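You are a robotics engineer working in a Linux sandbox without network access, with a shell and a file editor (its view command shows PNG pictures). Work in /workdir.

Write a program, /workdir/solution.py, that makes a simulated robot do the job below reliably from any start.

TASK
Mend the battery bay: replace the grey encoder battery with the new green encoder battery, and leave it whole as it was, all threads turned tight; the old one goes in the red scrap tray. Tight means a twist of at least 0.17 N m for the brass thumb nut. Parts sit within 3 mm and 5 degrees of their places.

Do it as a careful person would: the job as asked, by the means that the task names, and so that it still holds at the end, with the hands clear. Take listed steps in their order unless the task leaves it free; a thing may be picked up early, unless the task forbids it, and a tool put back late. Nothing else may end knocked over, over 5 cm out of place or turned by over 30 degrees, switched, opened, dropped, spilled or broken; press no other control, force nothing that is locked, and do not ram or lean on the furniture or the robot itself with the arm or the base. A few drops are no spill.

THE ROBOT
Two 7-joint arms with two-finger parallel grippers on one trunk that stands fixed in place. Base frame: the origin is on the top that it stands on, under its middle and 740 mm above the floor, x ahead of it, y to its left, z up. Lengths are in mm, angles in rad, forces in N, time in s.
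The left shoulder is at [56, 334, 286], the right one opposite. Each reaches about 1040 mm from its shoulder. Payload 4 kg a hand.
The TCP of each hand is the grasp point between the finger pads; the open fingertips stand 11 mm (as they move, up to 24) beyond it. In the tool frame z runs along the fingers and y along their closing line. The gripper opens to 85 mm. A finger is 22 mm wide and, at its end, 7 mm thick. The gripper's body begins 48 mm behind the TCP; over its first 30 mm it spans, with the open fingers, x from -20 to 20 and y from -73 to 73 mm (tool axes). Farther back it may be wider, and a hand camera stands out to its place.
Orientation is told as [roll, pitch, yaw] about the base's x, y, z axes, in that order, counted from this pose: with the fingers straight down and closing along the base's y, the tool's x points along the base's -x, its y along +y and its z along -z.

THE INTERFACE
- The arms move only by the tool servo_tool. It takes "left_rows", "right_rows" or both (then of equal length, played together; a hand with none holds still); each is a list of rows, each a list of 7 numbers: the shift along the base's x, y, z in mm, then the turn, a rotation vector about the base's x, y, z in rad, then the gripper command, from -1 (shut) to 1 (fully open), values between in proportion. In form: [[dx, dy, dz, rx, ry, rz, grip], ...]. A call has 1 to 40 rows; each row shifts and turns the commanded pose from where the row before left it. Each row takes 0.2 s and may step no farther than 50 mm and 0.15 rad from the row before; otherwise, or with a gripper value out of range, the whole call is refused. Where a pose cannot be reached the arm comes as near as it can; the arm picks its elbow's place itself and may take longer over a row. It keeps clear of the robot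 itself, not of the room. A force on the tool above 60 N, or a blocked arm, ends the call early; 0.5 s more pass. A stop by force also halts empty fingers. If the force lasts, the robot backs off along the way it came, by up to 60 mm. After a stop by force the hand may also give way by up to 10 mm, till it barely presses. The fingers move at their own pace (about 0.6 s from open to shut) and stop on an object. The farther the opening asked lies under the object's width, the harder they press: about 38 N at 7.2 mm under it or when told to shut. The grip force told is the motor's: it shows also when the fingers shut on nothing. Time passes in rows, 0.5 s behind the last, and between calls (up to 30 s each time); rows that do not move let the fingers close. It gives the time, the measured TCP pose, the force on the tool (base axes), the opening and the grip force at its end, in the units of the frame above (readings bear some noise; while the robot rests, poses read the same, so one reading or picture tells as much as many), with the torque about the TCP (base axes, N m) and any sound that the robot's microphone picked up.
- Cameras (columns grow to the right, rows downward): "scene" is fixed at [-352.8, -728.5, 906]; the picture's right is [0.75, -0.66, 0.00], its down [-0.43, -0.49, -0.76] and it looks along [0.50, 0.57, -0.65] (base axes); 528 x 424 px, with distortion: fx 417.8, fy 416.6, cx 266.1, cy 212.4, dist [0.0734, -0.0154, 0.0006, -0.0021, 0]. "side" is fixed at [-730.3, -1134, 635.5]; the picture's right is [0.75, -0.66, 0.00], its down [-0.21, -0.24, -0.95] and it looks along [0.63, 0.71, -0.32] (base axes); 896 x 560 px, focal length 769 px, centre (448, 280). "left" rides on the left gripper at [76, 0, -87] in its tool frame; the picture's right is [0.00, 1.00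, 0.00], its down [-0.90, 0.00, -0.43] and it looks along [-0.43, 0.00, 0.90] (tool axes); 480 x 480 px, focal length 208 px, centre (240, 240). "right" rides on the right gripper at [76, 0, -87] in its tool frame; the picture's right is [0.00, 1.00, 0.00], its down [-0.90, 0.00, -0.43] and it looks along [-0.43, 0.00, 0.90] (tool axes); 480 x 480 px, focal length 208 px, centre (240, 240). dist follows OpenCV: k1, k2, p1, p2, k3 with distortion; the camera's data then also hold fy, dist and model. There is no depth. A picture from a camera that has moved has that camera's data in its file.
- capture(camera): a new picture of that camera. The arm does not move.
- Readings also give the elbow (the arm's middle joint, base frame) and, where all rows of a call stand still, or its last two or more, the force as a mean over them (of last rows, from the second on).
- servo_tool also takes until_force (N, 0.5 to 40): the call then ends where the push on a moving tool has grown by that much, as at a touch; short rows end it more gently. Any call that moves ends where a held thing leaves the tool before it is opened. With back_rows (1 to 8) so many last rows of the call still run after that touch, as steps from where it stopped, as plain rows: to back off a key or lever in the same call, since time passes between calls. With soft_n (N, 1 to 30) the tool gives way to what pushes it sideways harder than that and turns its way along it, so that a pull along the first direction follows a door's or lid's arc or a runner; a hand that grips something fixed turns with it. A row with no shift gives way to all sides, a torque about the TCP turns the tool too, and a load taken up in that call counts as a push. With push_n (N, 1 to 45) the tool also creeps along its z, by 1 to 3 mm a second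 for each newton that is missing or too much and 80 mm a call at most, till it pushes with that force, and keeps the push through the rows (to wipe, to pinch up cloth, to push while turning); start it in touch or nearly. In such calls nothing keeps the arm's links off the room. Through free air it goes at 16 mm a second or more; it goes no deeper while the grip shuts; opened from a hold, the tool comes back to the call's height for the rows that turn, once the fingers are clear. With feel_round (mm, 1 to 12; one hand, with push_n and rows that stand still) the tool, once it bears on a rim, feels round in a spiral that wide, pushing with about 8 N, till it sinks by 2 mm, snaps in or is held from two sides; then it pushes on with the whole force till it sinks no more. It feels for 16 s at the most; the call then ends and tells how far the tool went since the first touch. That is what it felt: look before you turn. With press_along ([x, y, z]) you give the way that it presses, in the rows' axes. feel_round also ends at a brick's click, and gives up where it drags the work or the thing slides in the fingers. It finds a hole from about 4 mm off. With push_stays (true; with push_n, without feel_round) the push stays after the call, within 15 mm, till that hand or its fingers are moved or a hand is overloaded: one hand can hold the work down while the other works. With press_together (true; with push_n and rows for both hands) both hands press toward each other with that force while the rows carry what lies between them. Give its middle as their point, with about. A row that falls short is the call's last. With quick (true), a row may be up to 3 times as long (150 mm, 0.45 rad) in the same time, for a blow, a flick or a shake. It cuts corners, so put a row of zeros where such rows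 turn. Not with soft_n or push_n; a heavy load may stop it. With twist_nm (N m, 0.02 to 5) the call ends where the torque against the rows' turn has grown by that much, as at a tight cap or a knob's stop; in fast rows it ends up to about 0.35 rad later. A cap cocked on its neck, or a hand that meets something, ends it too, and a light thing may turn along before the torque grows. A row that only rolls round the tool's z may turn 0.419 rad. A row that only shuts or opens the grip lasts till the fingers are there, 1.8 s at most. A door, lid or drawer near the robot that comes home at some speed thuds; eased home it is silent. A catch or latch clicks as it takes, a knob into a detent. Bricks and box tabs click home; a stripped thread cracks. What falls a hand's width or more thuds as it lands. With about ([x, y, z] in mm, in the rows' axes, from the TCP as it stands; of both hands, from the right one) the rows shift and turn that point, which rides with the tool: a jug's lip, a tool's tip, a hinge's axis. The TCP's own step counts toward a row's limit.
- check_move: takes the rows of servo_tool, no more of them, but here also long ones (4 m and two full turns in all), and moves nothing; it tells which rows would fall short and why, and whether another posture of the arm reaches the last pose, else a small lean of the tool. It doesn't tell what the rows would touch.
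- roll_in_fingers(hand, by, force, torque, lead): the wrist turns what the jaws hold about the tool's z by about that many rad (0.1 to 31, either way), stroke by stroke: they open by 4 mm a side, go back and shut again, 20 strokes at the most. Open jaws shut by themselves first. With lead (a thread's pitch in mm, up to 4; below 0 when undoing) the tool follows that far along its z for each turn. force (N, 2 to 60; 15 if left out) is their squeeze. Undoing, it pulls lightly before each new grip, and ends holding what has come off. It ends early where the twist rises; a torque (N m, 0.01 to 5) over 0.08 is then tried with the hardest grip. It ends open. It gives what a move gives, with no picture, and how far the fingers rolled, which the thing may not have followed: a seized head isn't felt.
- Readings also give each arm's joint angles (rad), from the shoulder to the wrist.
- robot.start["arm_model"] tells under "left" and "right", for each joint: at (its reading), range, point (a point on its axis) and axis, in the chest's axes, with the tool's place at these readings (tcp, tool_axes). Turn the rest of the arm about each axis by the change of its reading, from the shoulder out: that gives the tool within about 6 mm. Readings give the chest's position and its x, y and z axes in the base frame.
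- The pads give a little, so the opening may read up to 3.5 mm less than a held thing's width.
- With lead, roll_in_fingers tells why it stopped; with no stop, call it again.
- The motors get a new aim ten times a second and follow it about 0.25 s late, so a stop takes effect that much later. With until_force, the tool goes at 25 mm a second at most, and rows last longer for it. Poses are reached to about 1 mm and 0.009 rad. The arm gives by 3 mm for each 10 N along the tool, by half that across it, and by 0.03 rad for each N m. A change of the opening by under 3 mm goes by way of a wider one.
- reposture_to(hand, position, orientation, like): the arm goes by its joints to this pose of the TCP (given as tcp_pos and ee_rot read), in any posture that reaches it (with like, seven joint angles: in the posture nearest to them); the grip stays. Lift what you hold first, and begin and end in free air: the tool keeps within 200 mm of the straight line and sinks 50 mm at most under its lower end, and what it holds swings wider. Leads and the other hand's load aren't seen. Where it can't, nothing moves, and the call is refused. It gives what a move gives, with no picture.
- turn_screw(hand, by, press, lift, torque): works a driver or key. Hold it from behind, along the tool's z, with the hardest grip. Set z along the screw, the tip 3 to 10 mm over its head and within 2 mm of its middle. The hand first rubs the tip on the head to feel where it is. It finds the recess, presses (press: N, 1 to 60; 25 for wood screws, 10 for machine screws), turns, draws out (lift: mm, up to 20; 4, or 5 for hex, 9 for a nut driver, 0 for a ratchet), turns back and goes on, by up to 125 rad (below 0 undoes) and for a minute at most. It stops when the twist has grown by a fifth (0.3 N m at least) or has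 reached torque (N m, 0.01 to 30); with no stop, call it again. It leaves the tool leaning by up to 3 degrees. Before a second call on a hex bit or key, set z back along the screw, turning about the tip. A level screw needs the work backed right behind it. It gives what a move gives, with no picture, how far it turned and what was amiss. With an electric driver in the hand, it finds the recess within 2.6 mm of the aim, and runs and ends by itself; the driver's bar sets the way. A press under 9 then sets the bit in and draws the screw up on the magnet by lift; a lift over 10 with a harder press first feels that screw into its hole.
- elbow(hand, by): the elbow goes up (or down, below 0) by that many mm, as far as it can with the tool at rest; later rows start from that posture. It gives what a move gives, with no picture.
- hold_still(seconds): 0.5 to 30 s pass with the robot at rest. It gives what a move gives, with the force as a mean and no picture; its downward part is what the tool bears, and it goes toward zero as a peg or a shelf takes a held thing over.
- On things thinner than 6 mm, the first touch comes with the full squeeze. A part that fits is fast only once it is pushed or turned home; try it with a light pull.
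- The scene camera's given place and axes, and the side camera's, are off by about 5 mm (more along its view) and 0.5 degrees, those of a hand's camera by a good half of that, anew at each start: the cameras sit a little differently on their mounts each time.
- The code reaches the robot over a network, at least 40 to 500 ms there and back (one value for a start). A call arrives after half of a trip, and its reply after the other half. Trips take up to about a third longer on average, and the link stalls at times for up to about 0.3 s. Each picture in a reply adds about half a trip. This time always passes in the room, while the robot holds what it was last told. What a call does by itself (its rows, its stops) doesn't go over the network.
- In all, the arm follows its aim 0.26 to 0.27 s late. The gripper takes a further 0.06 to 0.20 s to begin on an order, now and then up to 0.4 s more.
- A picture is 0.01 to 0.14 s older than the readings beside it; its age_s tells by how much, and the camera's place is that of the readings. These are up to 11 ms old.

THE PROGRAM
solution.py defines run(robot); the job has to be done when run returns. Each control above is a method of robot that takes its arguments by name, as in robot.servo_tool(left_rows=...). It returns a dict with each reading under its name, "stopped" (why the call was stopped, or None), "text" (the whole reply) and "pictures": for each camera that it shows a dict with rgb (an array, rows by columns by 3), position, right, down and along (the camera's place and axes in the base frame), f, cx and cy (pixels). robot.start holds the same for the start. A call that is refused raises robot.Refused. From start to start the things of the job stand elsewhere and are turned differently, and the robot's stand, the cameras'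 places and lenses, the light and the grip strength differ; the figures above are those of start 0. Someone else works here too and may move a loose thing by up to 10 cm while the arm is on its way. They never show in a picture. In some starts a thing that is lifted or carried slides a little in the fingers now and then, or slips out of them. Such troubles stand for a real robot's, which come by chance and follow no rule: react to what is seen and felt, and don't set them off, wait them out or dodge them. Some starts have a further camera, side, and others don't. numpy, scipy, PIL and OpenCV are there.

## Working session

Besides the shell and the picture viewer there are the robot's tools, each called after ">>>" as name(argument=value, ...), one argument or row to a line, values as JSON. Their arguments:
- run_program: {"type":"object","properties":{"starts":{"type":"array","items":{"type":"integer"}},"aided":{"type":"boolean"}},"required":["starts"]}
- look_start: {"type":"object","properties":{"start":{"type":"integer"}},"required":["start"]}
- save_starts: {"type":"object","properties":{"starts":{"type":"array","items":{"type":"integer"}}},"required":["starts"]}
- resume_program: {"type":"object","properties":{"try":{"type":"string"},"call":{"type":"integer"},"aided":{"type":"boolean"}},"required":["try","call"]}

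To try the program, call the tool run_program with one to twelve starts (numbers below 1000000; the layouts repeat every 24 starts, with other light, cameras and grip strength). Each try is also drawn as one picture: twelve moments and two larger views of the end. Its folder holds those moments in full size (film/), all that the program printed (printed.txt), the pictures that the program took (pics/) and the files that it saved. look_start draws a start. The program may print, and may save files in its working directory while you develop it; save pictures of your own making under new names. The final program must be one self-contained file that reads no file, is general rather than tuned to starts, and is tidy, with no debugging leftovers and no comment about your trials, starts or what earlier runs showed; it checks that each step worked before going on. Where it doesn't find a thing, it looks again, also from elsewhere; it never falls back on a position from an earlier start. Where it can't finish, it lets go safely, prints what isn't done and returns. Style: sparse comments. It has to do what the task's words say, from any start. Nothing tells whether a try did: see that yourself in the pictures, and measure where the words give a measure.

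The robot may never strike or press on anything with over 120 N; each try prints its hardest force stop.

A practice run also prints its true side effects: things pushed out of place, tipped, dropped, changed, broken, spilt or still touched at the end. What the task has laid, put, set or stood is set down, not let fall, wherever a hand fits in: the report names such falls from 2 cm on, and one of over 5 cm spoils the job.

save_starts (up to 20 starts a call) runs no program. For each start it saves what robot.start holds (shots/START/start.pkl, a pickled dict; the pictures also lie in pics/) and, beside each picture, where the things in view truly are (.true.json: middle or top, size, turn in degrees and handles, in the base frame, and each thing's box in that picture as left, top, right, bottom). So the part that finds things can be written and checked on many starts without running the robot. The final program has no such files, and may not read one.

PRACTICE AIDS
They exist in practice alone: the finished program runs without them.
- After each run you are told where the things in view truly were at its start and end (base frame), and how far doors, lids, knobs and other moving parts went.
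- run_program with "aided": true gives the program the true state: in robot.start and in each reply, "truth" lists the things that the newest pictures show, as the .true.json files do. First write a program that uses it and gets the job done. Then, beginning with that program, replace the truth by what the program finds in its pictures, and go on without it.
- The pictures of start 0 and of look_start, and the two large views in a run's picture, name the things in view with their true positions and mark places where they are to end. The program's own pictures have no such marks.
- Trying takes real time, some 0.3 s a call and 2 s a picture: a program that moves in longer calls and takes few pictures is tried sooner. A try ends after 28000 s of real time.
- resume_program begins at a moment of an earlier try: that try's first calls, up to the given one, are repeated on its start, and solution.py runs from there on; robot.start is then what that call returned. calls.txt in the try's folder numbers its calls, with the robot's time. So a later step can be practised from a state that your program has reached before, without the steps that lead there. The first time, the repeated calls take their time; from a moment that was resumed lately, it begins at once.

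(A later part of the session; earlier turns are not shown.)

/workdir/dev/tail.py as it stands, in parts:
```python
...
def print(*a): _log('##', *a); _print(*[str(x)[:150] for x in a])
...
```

>>> run_program(
  starts=[106,107,108,109,110,111,112,113,114,115,116,117],
)

```text
start 106: the program ran to its end; ended at 1263 s after 507 calls; force stops 0; side effects: none; picture: runs/042_start106/film.png
truly, at the start (base frame, mm): battery cover middle [115.0, 0.0, 87.0], turned -90.0 degrees; green encoder battery middle [129.0, -183.0, 13.0], turned 0.0 degrees; brass thumb nut middle [115.0, 56.0, 90.0], turned -90.0 degrees; brass thumb nut middle [115.0, -56.0, 90.0], turned -90.0 degrees; grey encoder battery middle [115.0, 0.0, 63.0], turned -90.0 degrees; red scrap tray top [15.0, 188.0, 4.0], turned -91.0 degrees; gripper leaflet middle [214.0, -690.0, 133.0], turned -90.0 degrees; carton leaflet middle [234.0, 910.0, 133.0], turned -90.0 degrees; red tape gun middle [-86.0, 644.0, 29.0], turned 10.0 degrees
truly, at the end (base frame, mm): battery cover middle [115.0, 1.0, 86.0], turned -90.0 degrees; green encoder battery middle [115.0, 0.0, 63.0], turned -90.0 degrees; brass thumb nut middle [115.0, 56.0, 90.0], turned -21.0 degrees; brass thumb nut middle [115.0, -56.0, 90.0], turned -24.0 degrees; grey encoder battery middle [16.0, 187.0, 17.0], turned -92.0 degrees; red scrap tray top [15.0, 188.0, 4.0], turned -91.0 degrees; gripper leaflet middle [214.0, -690.0, 133.0], turned -90.0 degrees; carton leaflet middle [234.0, 910.0, 133.0], turned -90.0 degrees; red tape gun middle [-86.0, 644.0, 29.0], turned 10.0 degrees
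The battery bay is mended.

start 107: the program ran to its end; ended at 1036 s after 463 calls; force stops 0; side effects: none; picture: runs/042_start107/film.png
truly, at the start (base frame, mm): battery cover middle [115.0, 0.0, 87.0], turned -90.0 degrees; green encoder battery middle [42.0, -136.0, 13.0], turned -105.0 degrees; brass thumb nut middle [115.0, 56.0, 90.0], turned -90.0 degrees; brass thumb nut middle [115.0, -56.0, 90.0], turned -90.0 degrees; grey encoder battery middle [115.0, 0.0, 63.0], turned -90.0 degrees; red scrap tray top [31.0, 165.0, 4.0], turned -61.0 degrees; gripper leaflet middle [214.0, -690.0, 133.0], turned -90.0 degrees; carton leaflet middle [234.0, 910.0, 133.0], turned -90.0 degrees; red tape gun middle [-86.0, 644.0, 29.0], turned 10.0 degrees
truly, at the end (base frame, mm): battery cover middle [115.0, 1.0, 86.0], turned -90.0 degrees; green encoder battery middle [115.0, 0.0, 63.0], turned -90.0 degrees; brass thumb nut middle [115.0, 56.0, 90.0], turned -19.0 degrees; brass thumb nut middle [115.0, -56.0, 90.0], turned 9.0 degrees; grey encoder battery middle [31.0, 162.0, 17.0], turned -91.0 degrees; red scrap tray top [31.0, 165.0, 4.0], turned -61.0 degrees; gripper leaflet middle [214.0, -690.0, 133.0], turned -90.0 degrees; carton leaflet middle [234.0, 910.0, 133.0], turned -90.0 degrees; red tape gun middle [-86.0, 644.0, 29.0], turned 10.0 degrees
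The battery bay is mended.

start 108: the program ran to its end; ended at 1082 s after 467 calls; force stops 0; side effects: none; picture: runs/042_start108/film.png
truly, at the start (base frame, mm): battery cover middle [115.0, 0.0, 87.0], turned -90.0 degrees; green encoder battery middle [168.0, -117.0, 13.0], turned 9.0 degrees; brass thumb nut middle [115.0, 56.0, 90.0], turned -90.0 degrees; brass thumb nut middle [115.0, -56.0, 90.0], turned -90.0 degrees; grey encoder battery middle [115.0, 0.0, 63.0], turned -90.0 degrees; red scrap tray top [84.0, 177.0, 4.0], turned -117.0 degrees; gripper leaflet middle [214.0, -690.0, 133.0], turned -90.0 degrees; carton leaflet middle [234.0, 910.0, 133.0], turned -90.0 degrees; red tape gun middle [-86.0, 644.0, 29.0], turned 10.0 degrees
truly, at the end (base frame, mm): battery cover middle [115.0, -1.0, 86.0], turned -90.0 degrees; green encoder battery middle [115.0, 0.0, 63.0], turned -90.0 degrees; brass thumb nut middle [115.0, 56.0, 90.0], turned -22.0 degrees; brass thumb nut middle [115.0, -56.0, 90.0], turned 5.0 degrees; grey encoder battery middle [84.0, 179.0, 17.0], turned -87.0 degrees; red scrap tray top [84.0, 177.0, 4.0], turned -117.0 degrees; gripper leaflet middle [214.0, -690.0, 133.0], turned -90.0 degrees; carton leaflet middle [234.0, 910.0, 133.0], turned -90.0 degrees; red tape gun middle [-86.0, 644.0, 29.0], turned 10.0 degrees
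Setback: the green battery is not where it was
The battery bay is mended.

start 109: the program ran to its end; ended at 1059 s after 493 calls; force stops 0; side effects: none; picture: runs/042_start109/film.png
truly, at the start (base frame, mm): battery cover middle [115.0, 0.0, 87.0], turned -90.0 degrees; green encoder battery middle [175.0, -216.0, 13.0], turned -165.0 degrees; brass thumb nut middle [115.0, 56.0, 90.0], turned -90.0 degrees; brass thumb nut middle [115.0, -56.0, 90.0], turned -90.0 degrees; grey encoder battery middle [115.0, 0.0, 63.0], turned -90.0 degrees; red scrap tray top [71.0, 188.0, 4.0], turned -70.0 degrees; gripper leaflet middle [214.0, -690.0, 133.0], turned -90.0 degrees; carton leaflet middle [234.0, 910.0, 133.0], turned -90.0 degrees; red tape gun middle [-86.0, 644.0, 29.0], turned 10.0 degrees
truly, at the end (base frame, mm): battery cover middle [116.0, 0.0, 86.0], turned -90.0 degrees; green encoder battery middle [115.0, 0.0, 63.0], turned -90.0 degrees; brass thumb nut middle [115.0, 56.0, 90.0], turned -25.0 degrees; brass thumb nut middle [115.0, -56.0, 90.0], turned -19.0 degrees; grey encoder battery middle [72.0, 188.0, 17.0], turned -100.0 degrees; red scrap tray top [71.0, 188.0, 4.0], turned -70.0 degrees; gripper leaflet middle [214.0, -690.0, 133.0], turned -90.0 degrees; carton leaflet middle [234.0, 910.0, 133.0], turned -90.0 degrees; red tape gun middle [-86.0, 644.0, 29.0], turned 10.0 degrees
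The battery bay is mended.

start 110: the program ran to its end; ended at 1089 s after 483 calls; force stops 0; side effects: none; picture: runs/042_start110/film.png
truly, at the start (base frame, mm): battery cover middle [115.0, 0.0, 87.0], turned -90.0 degrees; green encoder battery middle [3.0, -142.0, 13.0], turned 12.0 degrees; brass thumb nut middle [115.0, 56.0, 90.0], turned -90.0 degrees; brass thumb nut middle [115.0, -56.0, 90.0], turned -90.0 degrees; grey encoder battery middle [115.0, 0.0, 63.0], turned -90.0 degrees; red scrap tray top [26.0, 143.0, 4.0], turned -78.0 degrees; gripper leaflet middle [214.0, -690.0, 133.0], turned -90.0 degrees; carton leaflet middle [234.0, 910.0, 133.0], turned -90.0 degrees; red tape gun middle [-86.0, 644.0, 29.0], turned 10.0 degrees
truly, at the end (base frame, mm): battery cover middle [115.0, 1.0, 86.0], turned -90.0 degrees; green encoder battery middle [115.0, 0.0, 63.0], turned -90.0 degrees; brass thumb nut middle [115.0, 56.0, 90.0], turned 42.0 degrees; brass thumb nut middle [115.0, -56.0, 90.0], turned 38.0 degrees; grey encoder battery middle [27.0, 142.0, 17.0], turned -81.0 degrees; red scrap tray top [26.0, 143.0, 4.0], turned -78.0 degrees; gripper leaflet middle [214.0, -690.0, 133.0], turned -90.0 degrees; carton leaflet middle [234.0, 910.0, 133.0], turned -90.0 degrees; red tape gun middle [-86.0, 644.0, 29.0], turned 10.0 degrees
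The battery bay is mended.

start 111: the program ran to its end; ended at 1237 s after 547 calls; force stops 0; side effects: none; picture: runs/042_start111/film.png
truly, at the start (base frame, mm): battery cover middle [165.0, 0.0, 87.0], turned -90.0 degrees; green encoder battery middle [80.0, -93.0, 13.0], turned -160.0 degrees; brass thumb nut middle [165.0, 56.0, 90.0], turned -90.0 degrees; brass thumb nut middle [165.0, -56.0, 90.0], turned -90.0 degrees; grey encoder battery middle [165.0, 0.0, 63.0], turned -90.0 degrees; red scrap tray top [61.0, 199.0, 4.0], turned -78.0 degrees; gripper leaflet middle [264.0, -690.0, 133.0], turned -90.0 degrees; jaw sensor middle [55.0, -540.0, 14.0], turned -90.0 degrees; battery leaflet middle [304.0, 42.0, 128.0], turned -97.0 degrees; blue air fitting middle [60.0, -470.0, 13.0], turned -90.0 degrees; spacer bush middle [-15.0, -540.0, 8.0], turned -180.0 degrees; knurled nut middle [-10.0, -470.0, 8.0], turned -90.0 degrees; sliding jaw middle [-85.0, -543.0, 19.0], turned 90.0 degrees; gripper finger middle [-85.0, -471.0, 26.0], turned 90.0 degrees
truly, at the end (base frame, mm): battery cover middle [166.0, 1.0, 86.0], turned -90.0 degrees; green encoder battery middle [165.0, 0.0, 63.0], turned -90.0 degrees; brass thumb nut middle [165.0, 56.0, 90.0], turned 133.0 degrees; brass thumb nut middle [165.0, -56.0, 90.0], turned -24.0 degrees; grey encoder battery middle [62.0, 201.0, 17.0], turned 42.0 degrees; red scrap tray top [61.0, 199.0, 4.0], turned -78.0 degrees; gripper leaflet middle [264.0, -690.0, 133.0], turned -90.0 degrees; carton leaflet middle [284.0, 910.0, 133.0], turned -90.0 degrees; red tape gun middle [-36.0, 644.0, 29.0], turned 10.0 degrees; brown carton back top flap middle [4.0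, 870.0, 11.0], turned to 0.0 degrees (shut 90.0, open 0.0); jaw sensor middle [55.0, -540.0, 14.0], turned -90.0 degrees
truly, parts that move: brown carton back top flap turns from 90 (shut) to 0 (open) degrees: 0 at the start, 0 to 0 on the way, 0 at the end
Setback: the left thumb nut is not where it was
The battery bay is mended.

start 112: the program ran to its end; ended at 1132 s after 521 calls; force stops 0; side effects: none; picture: runs/042_start112/film.png
truly, at the start (base frame, mm): battery cover middle [115.0, 0.0, 87.0], turned -90.0 degrees; green encoder battery middle [71.0, -117.0, 13.0], turned 79.0 degrees; brass thumb nut middle [115.0, 56.0, 90.0], turned -90.0 degrees; brass thumb nut middle [115.0, -56.0, 90.0], turned -90.0 degrees; grey encoder battery middle [115.0, 0.0, 63.0], turned -90.0 degrees; gripper leaflet middle [214.0, -690.0, 133.0], turned -90.0 degrees; carton leaflet middle [234.0, 910.0, 133.0], turned -90.0 degrees; red tape gun middle [-86.0, 644.0, 29.0], turned 10.0 degrees
truly, at the end (base frame, mm): battery cover middle [115.0, 0.0, 86.0], turned -90.0 degrees; green encoder battery middle [115.0, 0.0, 63.0], turned -90.0 degrees; brass thumb nut middle [115.0, 56.0, 90.0], turned -26.0 degrees; brass thumb nut middle [115.0, -56.0, 90.0], turned 38.0 degrees; grey encoder battery middle [51.0, 177.0, 17.0], turned -86.0 degrees; red scrap tray top [49.0, 178.0, 4.0], turned -115.0 degrees; gripper leaflet middle [214.0, -690.0, 133.0], turned -90.0 degrees; carton leaflet middle [234.0, 910.0, 133.0], turned -90.0 degrees; red tape gun middle [-86.0, 644.0, 29.0], turned 10.0 degrees
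The battery bay is mended.

start 113: the program ran to its end; ended at 942 s after 398 calls; force stops 0; side effects: none; picture: runs/042_start113/film.png
truly, at the start (base frame, mm): battery cover middle [115.0, 0.0, 87.0], turned -90.0 degrees; green encoder battery middle [122.0, -191.0, 13.0], turned -116.0 degrees; brass thumb nut middle [115.0, 56.0, 90.0], turned -90.0 degrees; brass thumb nut middle [115.0, -56.0, 90.0], turned -90.0 degrees; grey encoder battery middle [115.0, 0.0, 63.0], turned -90.0 degrees; red scrap tray top [28.0, 183.0, 4.0], turned -108.0 degrees; gripper leaflet middle [214.0, -690.0, 133.0], turned -90.0 degrees; carton leaflet middle [234.0, 910.0, 133.0], turned -90.0 degrees; red tape gun middle [-86.0, 644.0, 29.0], turned 10.0 degrees
truly, at the end (base frame, mm): battery cover middle [115.0, 0.0, 87.0], turned -90.0 degrees; green encoder battery middle [115.0, 0.0, 63.0], turned -90.0 degrees; brass thumb nut middle [177.0, -398.0, 4.0], turned -49.0 degrees; brass thumb nut middle [115.0, -56.0, 90.0], turned -25.0 degrees; grey encoder battery middle [28.0, 181.0, 17.0], turned -79.0 degrees; red scrap tray top [28.0, 183.0, 4.0], turned -108.0 degrees; gripper leaflet middle [214.0, -690.0, 133.0], turned -90.0 degrees; carton leaflet middle [234.0, 910.0, 133.0], turned -90.0 degrees; red tape gun middle [-86.0, 644.0, 29.0], turned 10.0 degrees
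Setback: the left thumb nut slipped out of the fingers
Stopped: there is no room to handle the left thumb nut. Not done: refit and tighten the left thumb nut; check the scrap tray.

start 114: the program ran to its end; ended at 1237 s after 567 calls; force stops 0; side effects: none; picture: runs/042_start114/film.png
truly, at the start (base frame, mm): battery cover middle [165.0, 0.0, 87.0], turned -90.0 degrees; green encoder battery middle [109.0, -195.0, 13.0], turned 143.0 degrees; brass thumb nut middle [165.0, 56.0, 90.0], turned -90.0 degrees; brass thumb nut middle [165.0, -56.0, 90.0], turned -90.0 degrees; grey encoder battery middle [165.0, 0.0, 63.0], turned -90.0 degrees; red scrap tray top [113.0, 171.0, 4.0], turned -101.0 degrees; gripper leaflet middle [264.0, -690.0, 133.0], turned -90.0 degrees; jaw sensor middle [55.0, -540.0, 14.0], turned -90.0 degrees; blue air fitting middle [60.0, -470.0, 13.0], turned -90.0 degrees; red tape gun middle [-36.0, 644.0, 29.0], turned 10.0 degrees; spacer bush middle [-15.0, -540.0, 8.0], turned -180.0 degrees; knurled nut middle [-10.0, -470.0, 8.0], turned -90.0 degrees; carton leaflet middle [284.0, 910.0, 133.0], turned -90.0 degrees; sliding jaw middle [-85.0, -543.0, 19.0], turned 90.0 degrees; gripper finger middle [-85.0, -471.0, 26.0], turned 90.0 degrees
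truly, at the end (base frame, mm): battery cover middle [165.0, 0.0, 86.0], turned -90.0 degrees; brass thumb nut middle [165.0, 56.0, 90.0], turned -5.0 degrees; brass thumb nut middle [165.0, -56.0, 90.0], turned -13.0 degrees; grey encoder battery middle [114.0, 170.0, 17.0], turned -100.0 degrees; red scrap tray top [113.0, 171.0, 4.0], turned -101.0 degrees; gripper leaflet middle [264.0, -690.0, 133.0], turned -90.0 degrees; carton leaflet middle [284.0, 910.0, 133.0], turned -90.0 degrees; red tape gun middle [-36.0, 644.0, 29.0], turned 10.0 degrees; brown carton back top flap middle [4.0, 870.0, 11.0], turned to 0.0 degrees (shut 90.0, open 0.0); jaw sensor middle [55.0, -540.0, 14.0], turned -90.0 degrees
truly, parts that move: brown carton back top flap turns from 90 (shut) to 0 (open) degrees: 0 at the start, 0 to 0 on the way, 0 at the end
Setback: the left thumb nut slipped out of the fingers
Setback: the cover slipped out of the fingers
The battery bay is mended.

start 115: the program ran to its end; ended at 1088 s after 504 calls; force stops 0; side effects: none; picture: runs/042_start115/film.png
truly, at the start (base frame, mm): battery cover middle [165.0, 0.0, 87.0], turned -90.0 degrees; green encoder battery middle [112.0, -187.0, 13.0], turned -163.0 degrees; brass thumb nut middle [165.0, 56.0, 90.0], turned -90.0 degrees; brass thumb nut middle [165.0, -56.0, 90.0], turned -90.0 degrees; grey encoder battery middle [165.0, 0.0, 63.0], turned -90.0 degrees; red scrap tray top [61.0, 150.0, 4.0], turned -85.0 degrees; battery leaflet middle [297.0, -69.0, 128.0], turned -85.0 degrees; red tape gun middle [-36.0, 644.0, 29.0], turned 10.0 degrees; carton leaflet middle [284.0, 910.0, 133.0], turned -90.0 degrees
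truly, at the end (base frame, mm): battery cover middle [165.0, -1.0, 86.0], turned -91.0 degrees; green encoder battery middle [165.0, 0.0, 63.0], turned -90.0 degrees; brass thumb nut middle [165.0, 56.0, 90.0], turned 68.0 degrees; brass thumb nut middle [165.0, -56.0, 90.0], turned 38.0 degrees; grey encoder battery middle [63.0, 148.0, 17.0], turned -85.0 degrees; red scrap tray top [61.0, 150.0, 4.0], turned -85.0 degrees; gripper leaflet middle [263.0, -690.0, 133.0], turned -90.0 degrees; carton leaflet middle [284.0, 910.0, 133.0], turned -90.0 degrees; red tape gun middle [-36.0, 644.0, 29.0], turned 10.0 degrees; brown carton right top flap middle [0.0, 840.0, 4.0], turned to -0.0 degrees (shut 90.0, open 0.0); brown carton back top flap middle [4.0, 870.0, 11.0], turned to 0.0 degrees (shut 90.0, open 0.0); jaw sensor middle [55.0, -540.0, 14.0], turned -90.0 degrees
truly, parts that move: brown carton right top flap turns from 90 (shut) to 0 (open) degrees: -0 at the start, -0 to -0 on the way, -0 at the end; brown carton back top flap turns from 90 (shut) to 0 (open) degrees: 0 at the start, 0 to 0 on the way, 0 at the end
The battery bay is mended.

start 116: the program ran to its end; ended at 1157 s after 506 calls; force stops 0; side effects: none; picture: runs/042_start116/film.png
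truly, at the start (base frame, mm): battery cover middle [115.0, 0.0, 87.0], turned -90.0 degrees; green encoder battery middle [62.0, -137.0, 13.0], turned -7.0 degrees; brass thumb nut middle [115.0, 56.0, 90.0], turned -90.0 degrees; brass thumb nut middle [115.0, -56.0, 90.0], turned -90.0 degrees; grey encoder battery middle [115.0, 0.0, 63.0], turned -90.0 degrees; red scrap tray top [28.0, 147.0, 4.0], turned -59.0 degrees; gripper leaflet middle [214.0, -690.0, 133.0], turned -90.0 degrees; carton leaflet middle [234.0, 910.0, 133.0], turned -90.0 degrees; red tape gun middle [-86.0, 644.0, 29.0], turned 10.0 degrees
truly, at the end (base frame, mm): battery cover middle [114.0, 0.0, 86.0], turned -90.0 degrees; green encoder battery middle [115.0, 0.0, 63.0], turned -90.0 degrees; brass thumb nut middle [115.0, 56.0, 90.0], turned -23.0 degrees; brass thumb nut middle [115.0, -56.0, 90.0], turned 66.0 degrees; grey encoder battery middle [30.0, 148.0, 17.0], turned -88.0 degrees; red scrap tray top [28.0, 147.0, 4.0], turned -59.0 degrees; gripper leaflet middle [214.0, -690.0, 133.0], turned -90.0 degrees; carton leaflet middle [234.0, 910.0, 133.0], turned -90.0 degrees; red tape gun middle [-86.0, 644.0, 29.0], turned 10.0 degrees
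The battery bay is mended.

start 117: the program ran to its end; ended at 1162 s after 524 calls; force stops 0; side effects: none; picture: runs/042_start117/film.png
truly, at the start (base frame, mm): battery cover middle [115.0, 0.0, 87.0], turned -90.0 degrees; green encoder battery middle [189.0, -48.0, 13.0], turned -89.0 degrees; brass thumb nut middle [115.0, 56.0, 90.0], turned -90.0 degrees; brass thumb nut middle [115.0, -56.0, 90.0], turned -90.0 degrees; grey encoder battery middle [115.0, 0.0, 63.0], turned -90.0 degrees; red scrap tray top [60.0, 178.0, 4.0], turned -114.0 degrees; gripper leaflet middle [214.0, -690.0, 133.0], turned -90.0 degrees; carton leaflet middle [234.0, 910.0, 133.0], turned -90.0 degrees; red tape gun middle [-86.0, 644.0, 29.0], turned 10.0 degrees
truly, at the end (base frame, mm): battery cover middle [116.0, 1.0, 86.0], turned -90.0 degrees; green encoder battery middle [115.0, 0.0, 63.0], turned -90.0 degrees; brass thumb nut middle [115.0, 56.0, 90.0], turned 3.0 degrees; brass thumb nut middle [115.0, -56.0, 90.0], turned -22.0 degrees; grey encoder battery middle [59.0, 176.0, 17.0], turned -83.0 degrees; red scrap tray top [60.0, 178.0, 4.0], turned -114.0 degrees; gripper leaflet middle [214.0, -690.0, 133.0], turned -90.0 degrees; carton leaflet middle [234.0, 910.0, 133.0], turned -90.0 degrees; red tape gun middle [-86.0, 644.0, 29.0], turned 10.0 degrees
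Setback: the cover did not go in and needs a new grip
The battery bay is mended.
```

```bash
cd /workdir; python3 - <<'E'
from PIL import Image, ImageDraw
import glob
a=sorted(glob.glob('runs/042_start113/pics/*.png')); b=sorted(glob.glob('runs/042_start114/pics/*.png'))
print([f.split('/')[-1] for f in a[-10:]]); print([f.split('/')[-1][:3] for f in b])
n=lambda f:int(f.split('/')[-1][:3])
fs=a[-4:]+[f for f in b if 370<=n(f)<=450][:8]
W=Image.new('RGB',(4*380,3*380))
for i,f in enumerate(fs):
    im=Image.open(f).convert('RGB').resize((380,380)); ImageDraw.Draw(im).text((4,4),f[9:],fill=(255,255,0)); W.paste(im,((i%4)*380,(i//4)*380))
W.save('dev/chk113.png')
E
cmp solution.py runs/042_start117/solution.py && echo same
```

```text
['326_left.png', '329_left.png', '331_left.png', '424_left.png', '426_left.png', '435_left.png', '438_left.png', '441_left.png', '443_left.png', '446_left.png']
['000', '000', '000', '000', '011', '014', '016', '020', '022', '037', '040', '043', '046', '048', '144', '150', '234', '238', '240', '245', '248', '261', '266', '280', '285', '308', '314', '329', '331', '350', '354', '356', '376', '378', '381', '384', '388', '391', '410', '416', '418', '520', '522', '618', '621']
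same
```

View /workdir/dev/chk113.png

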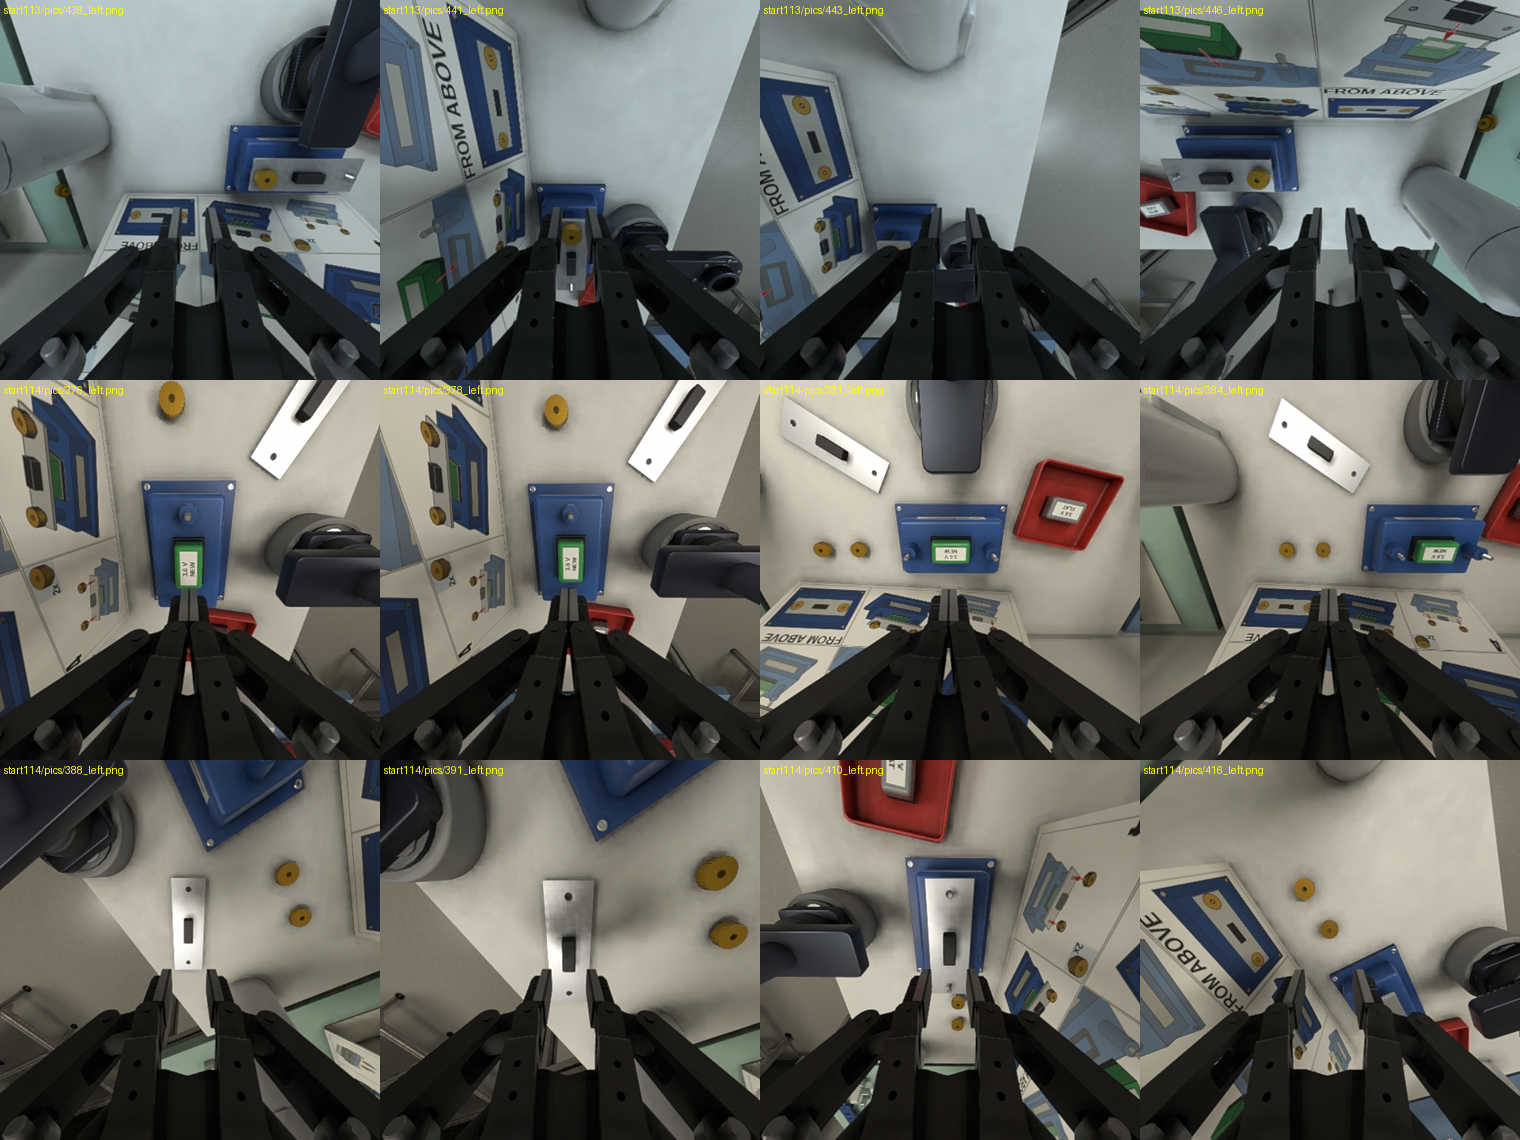

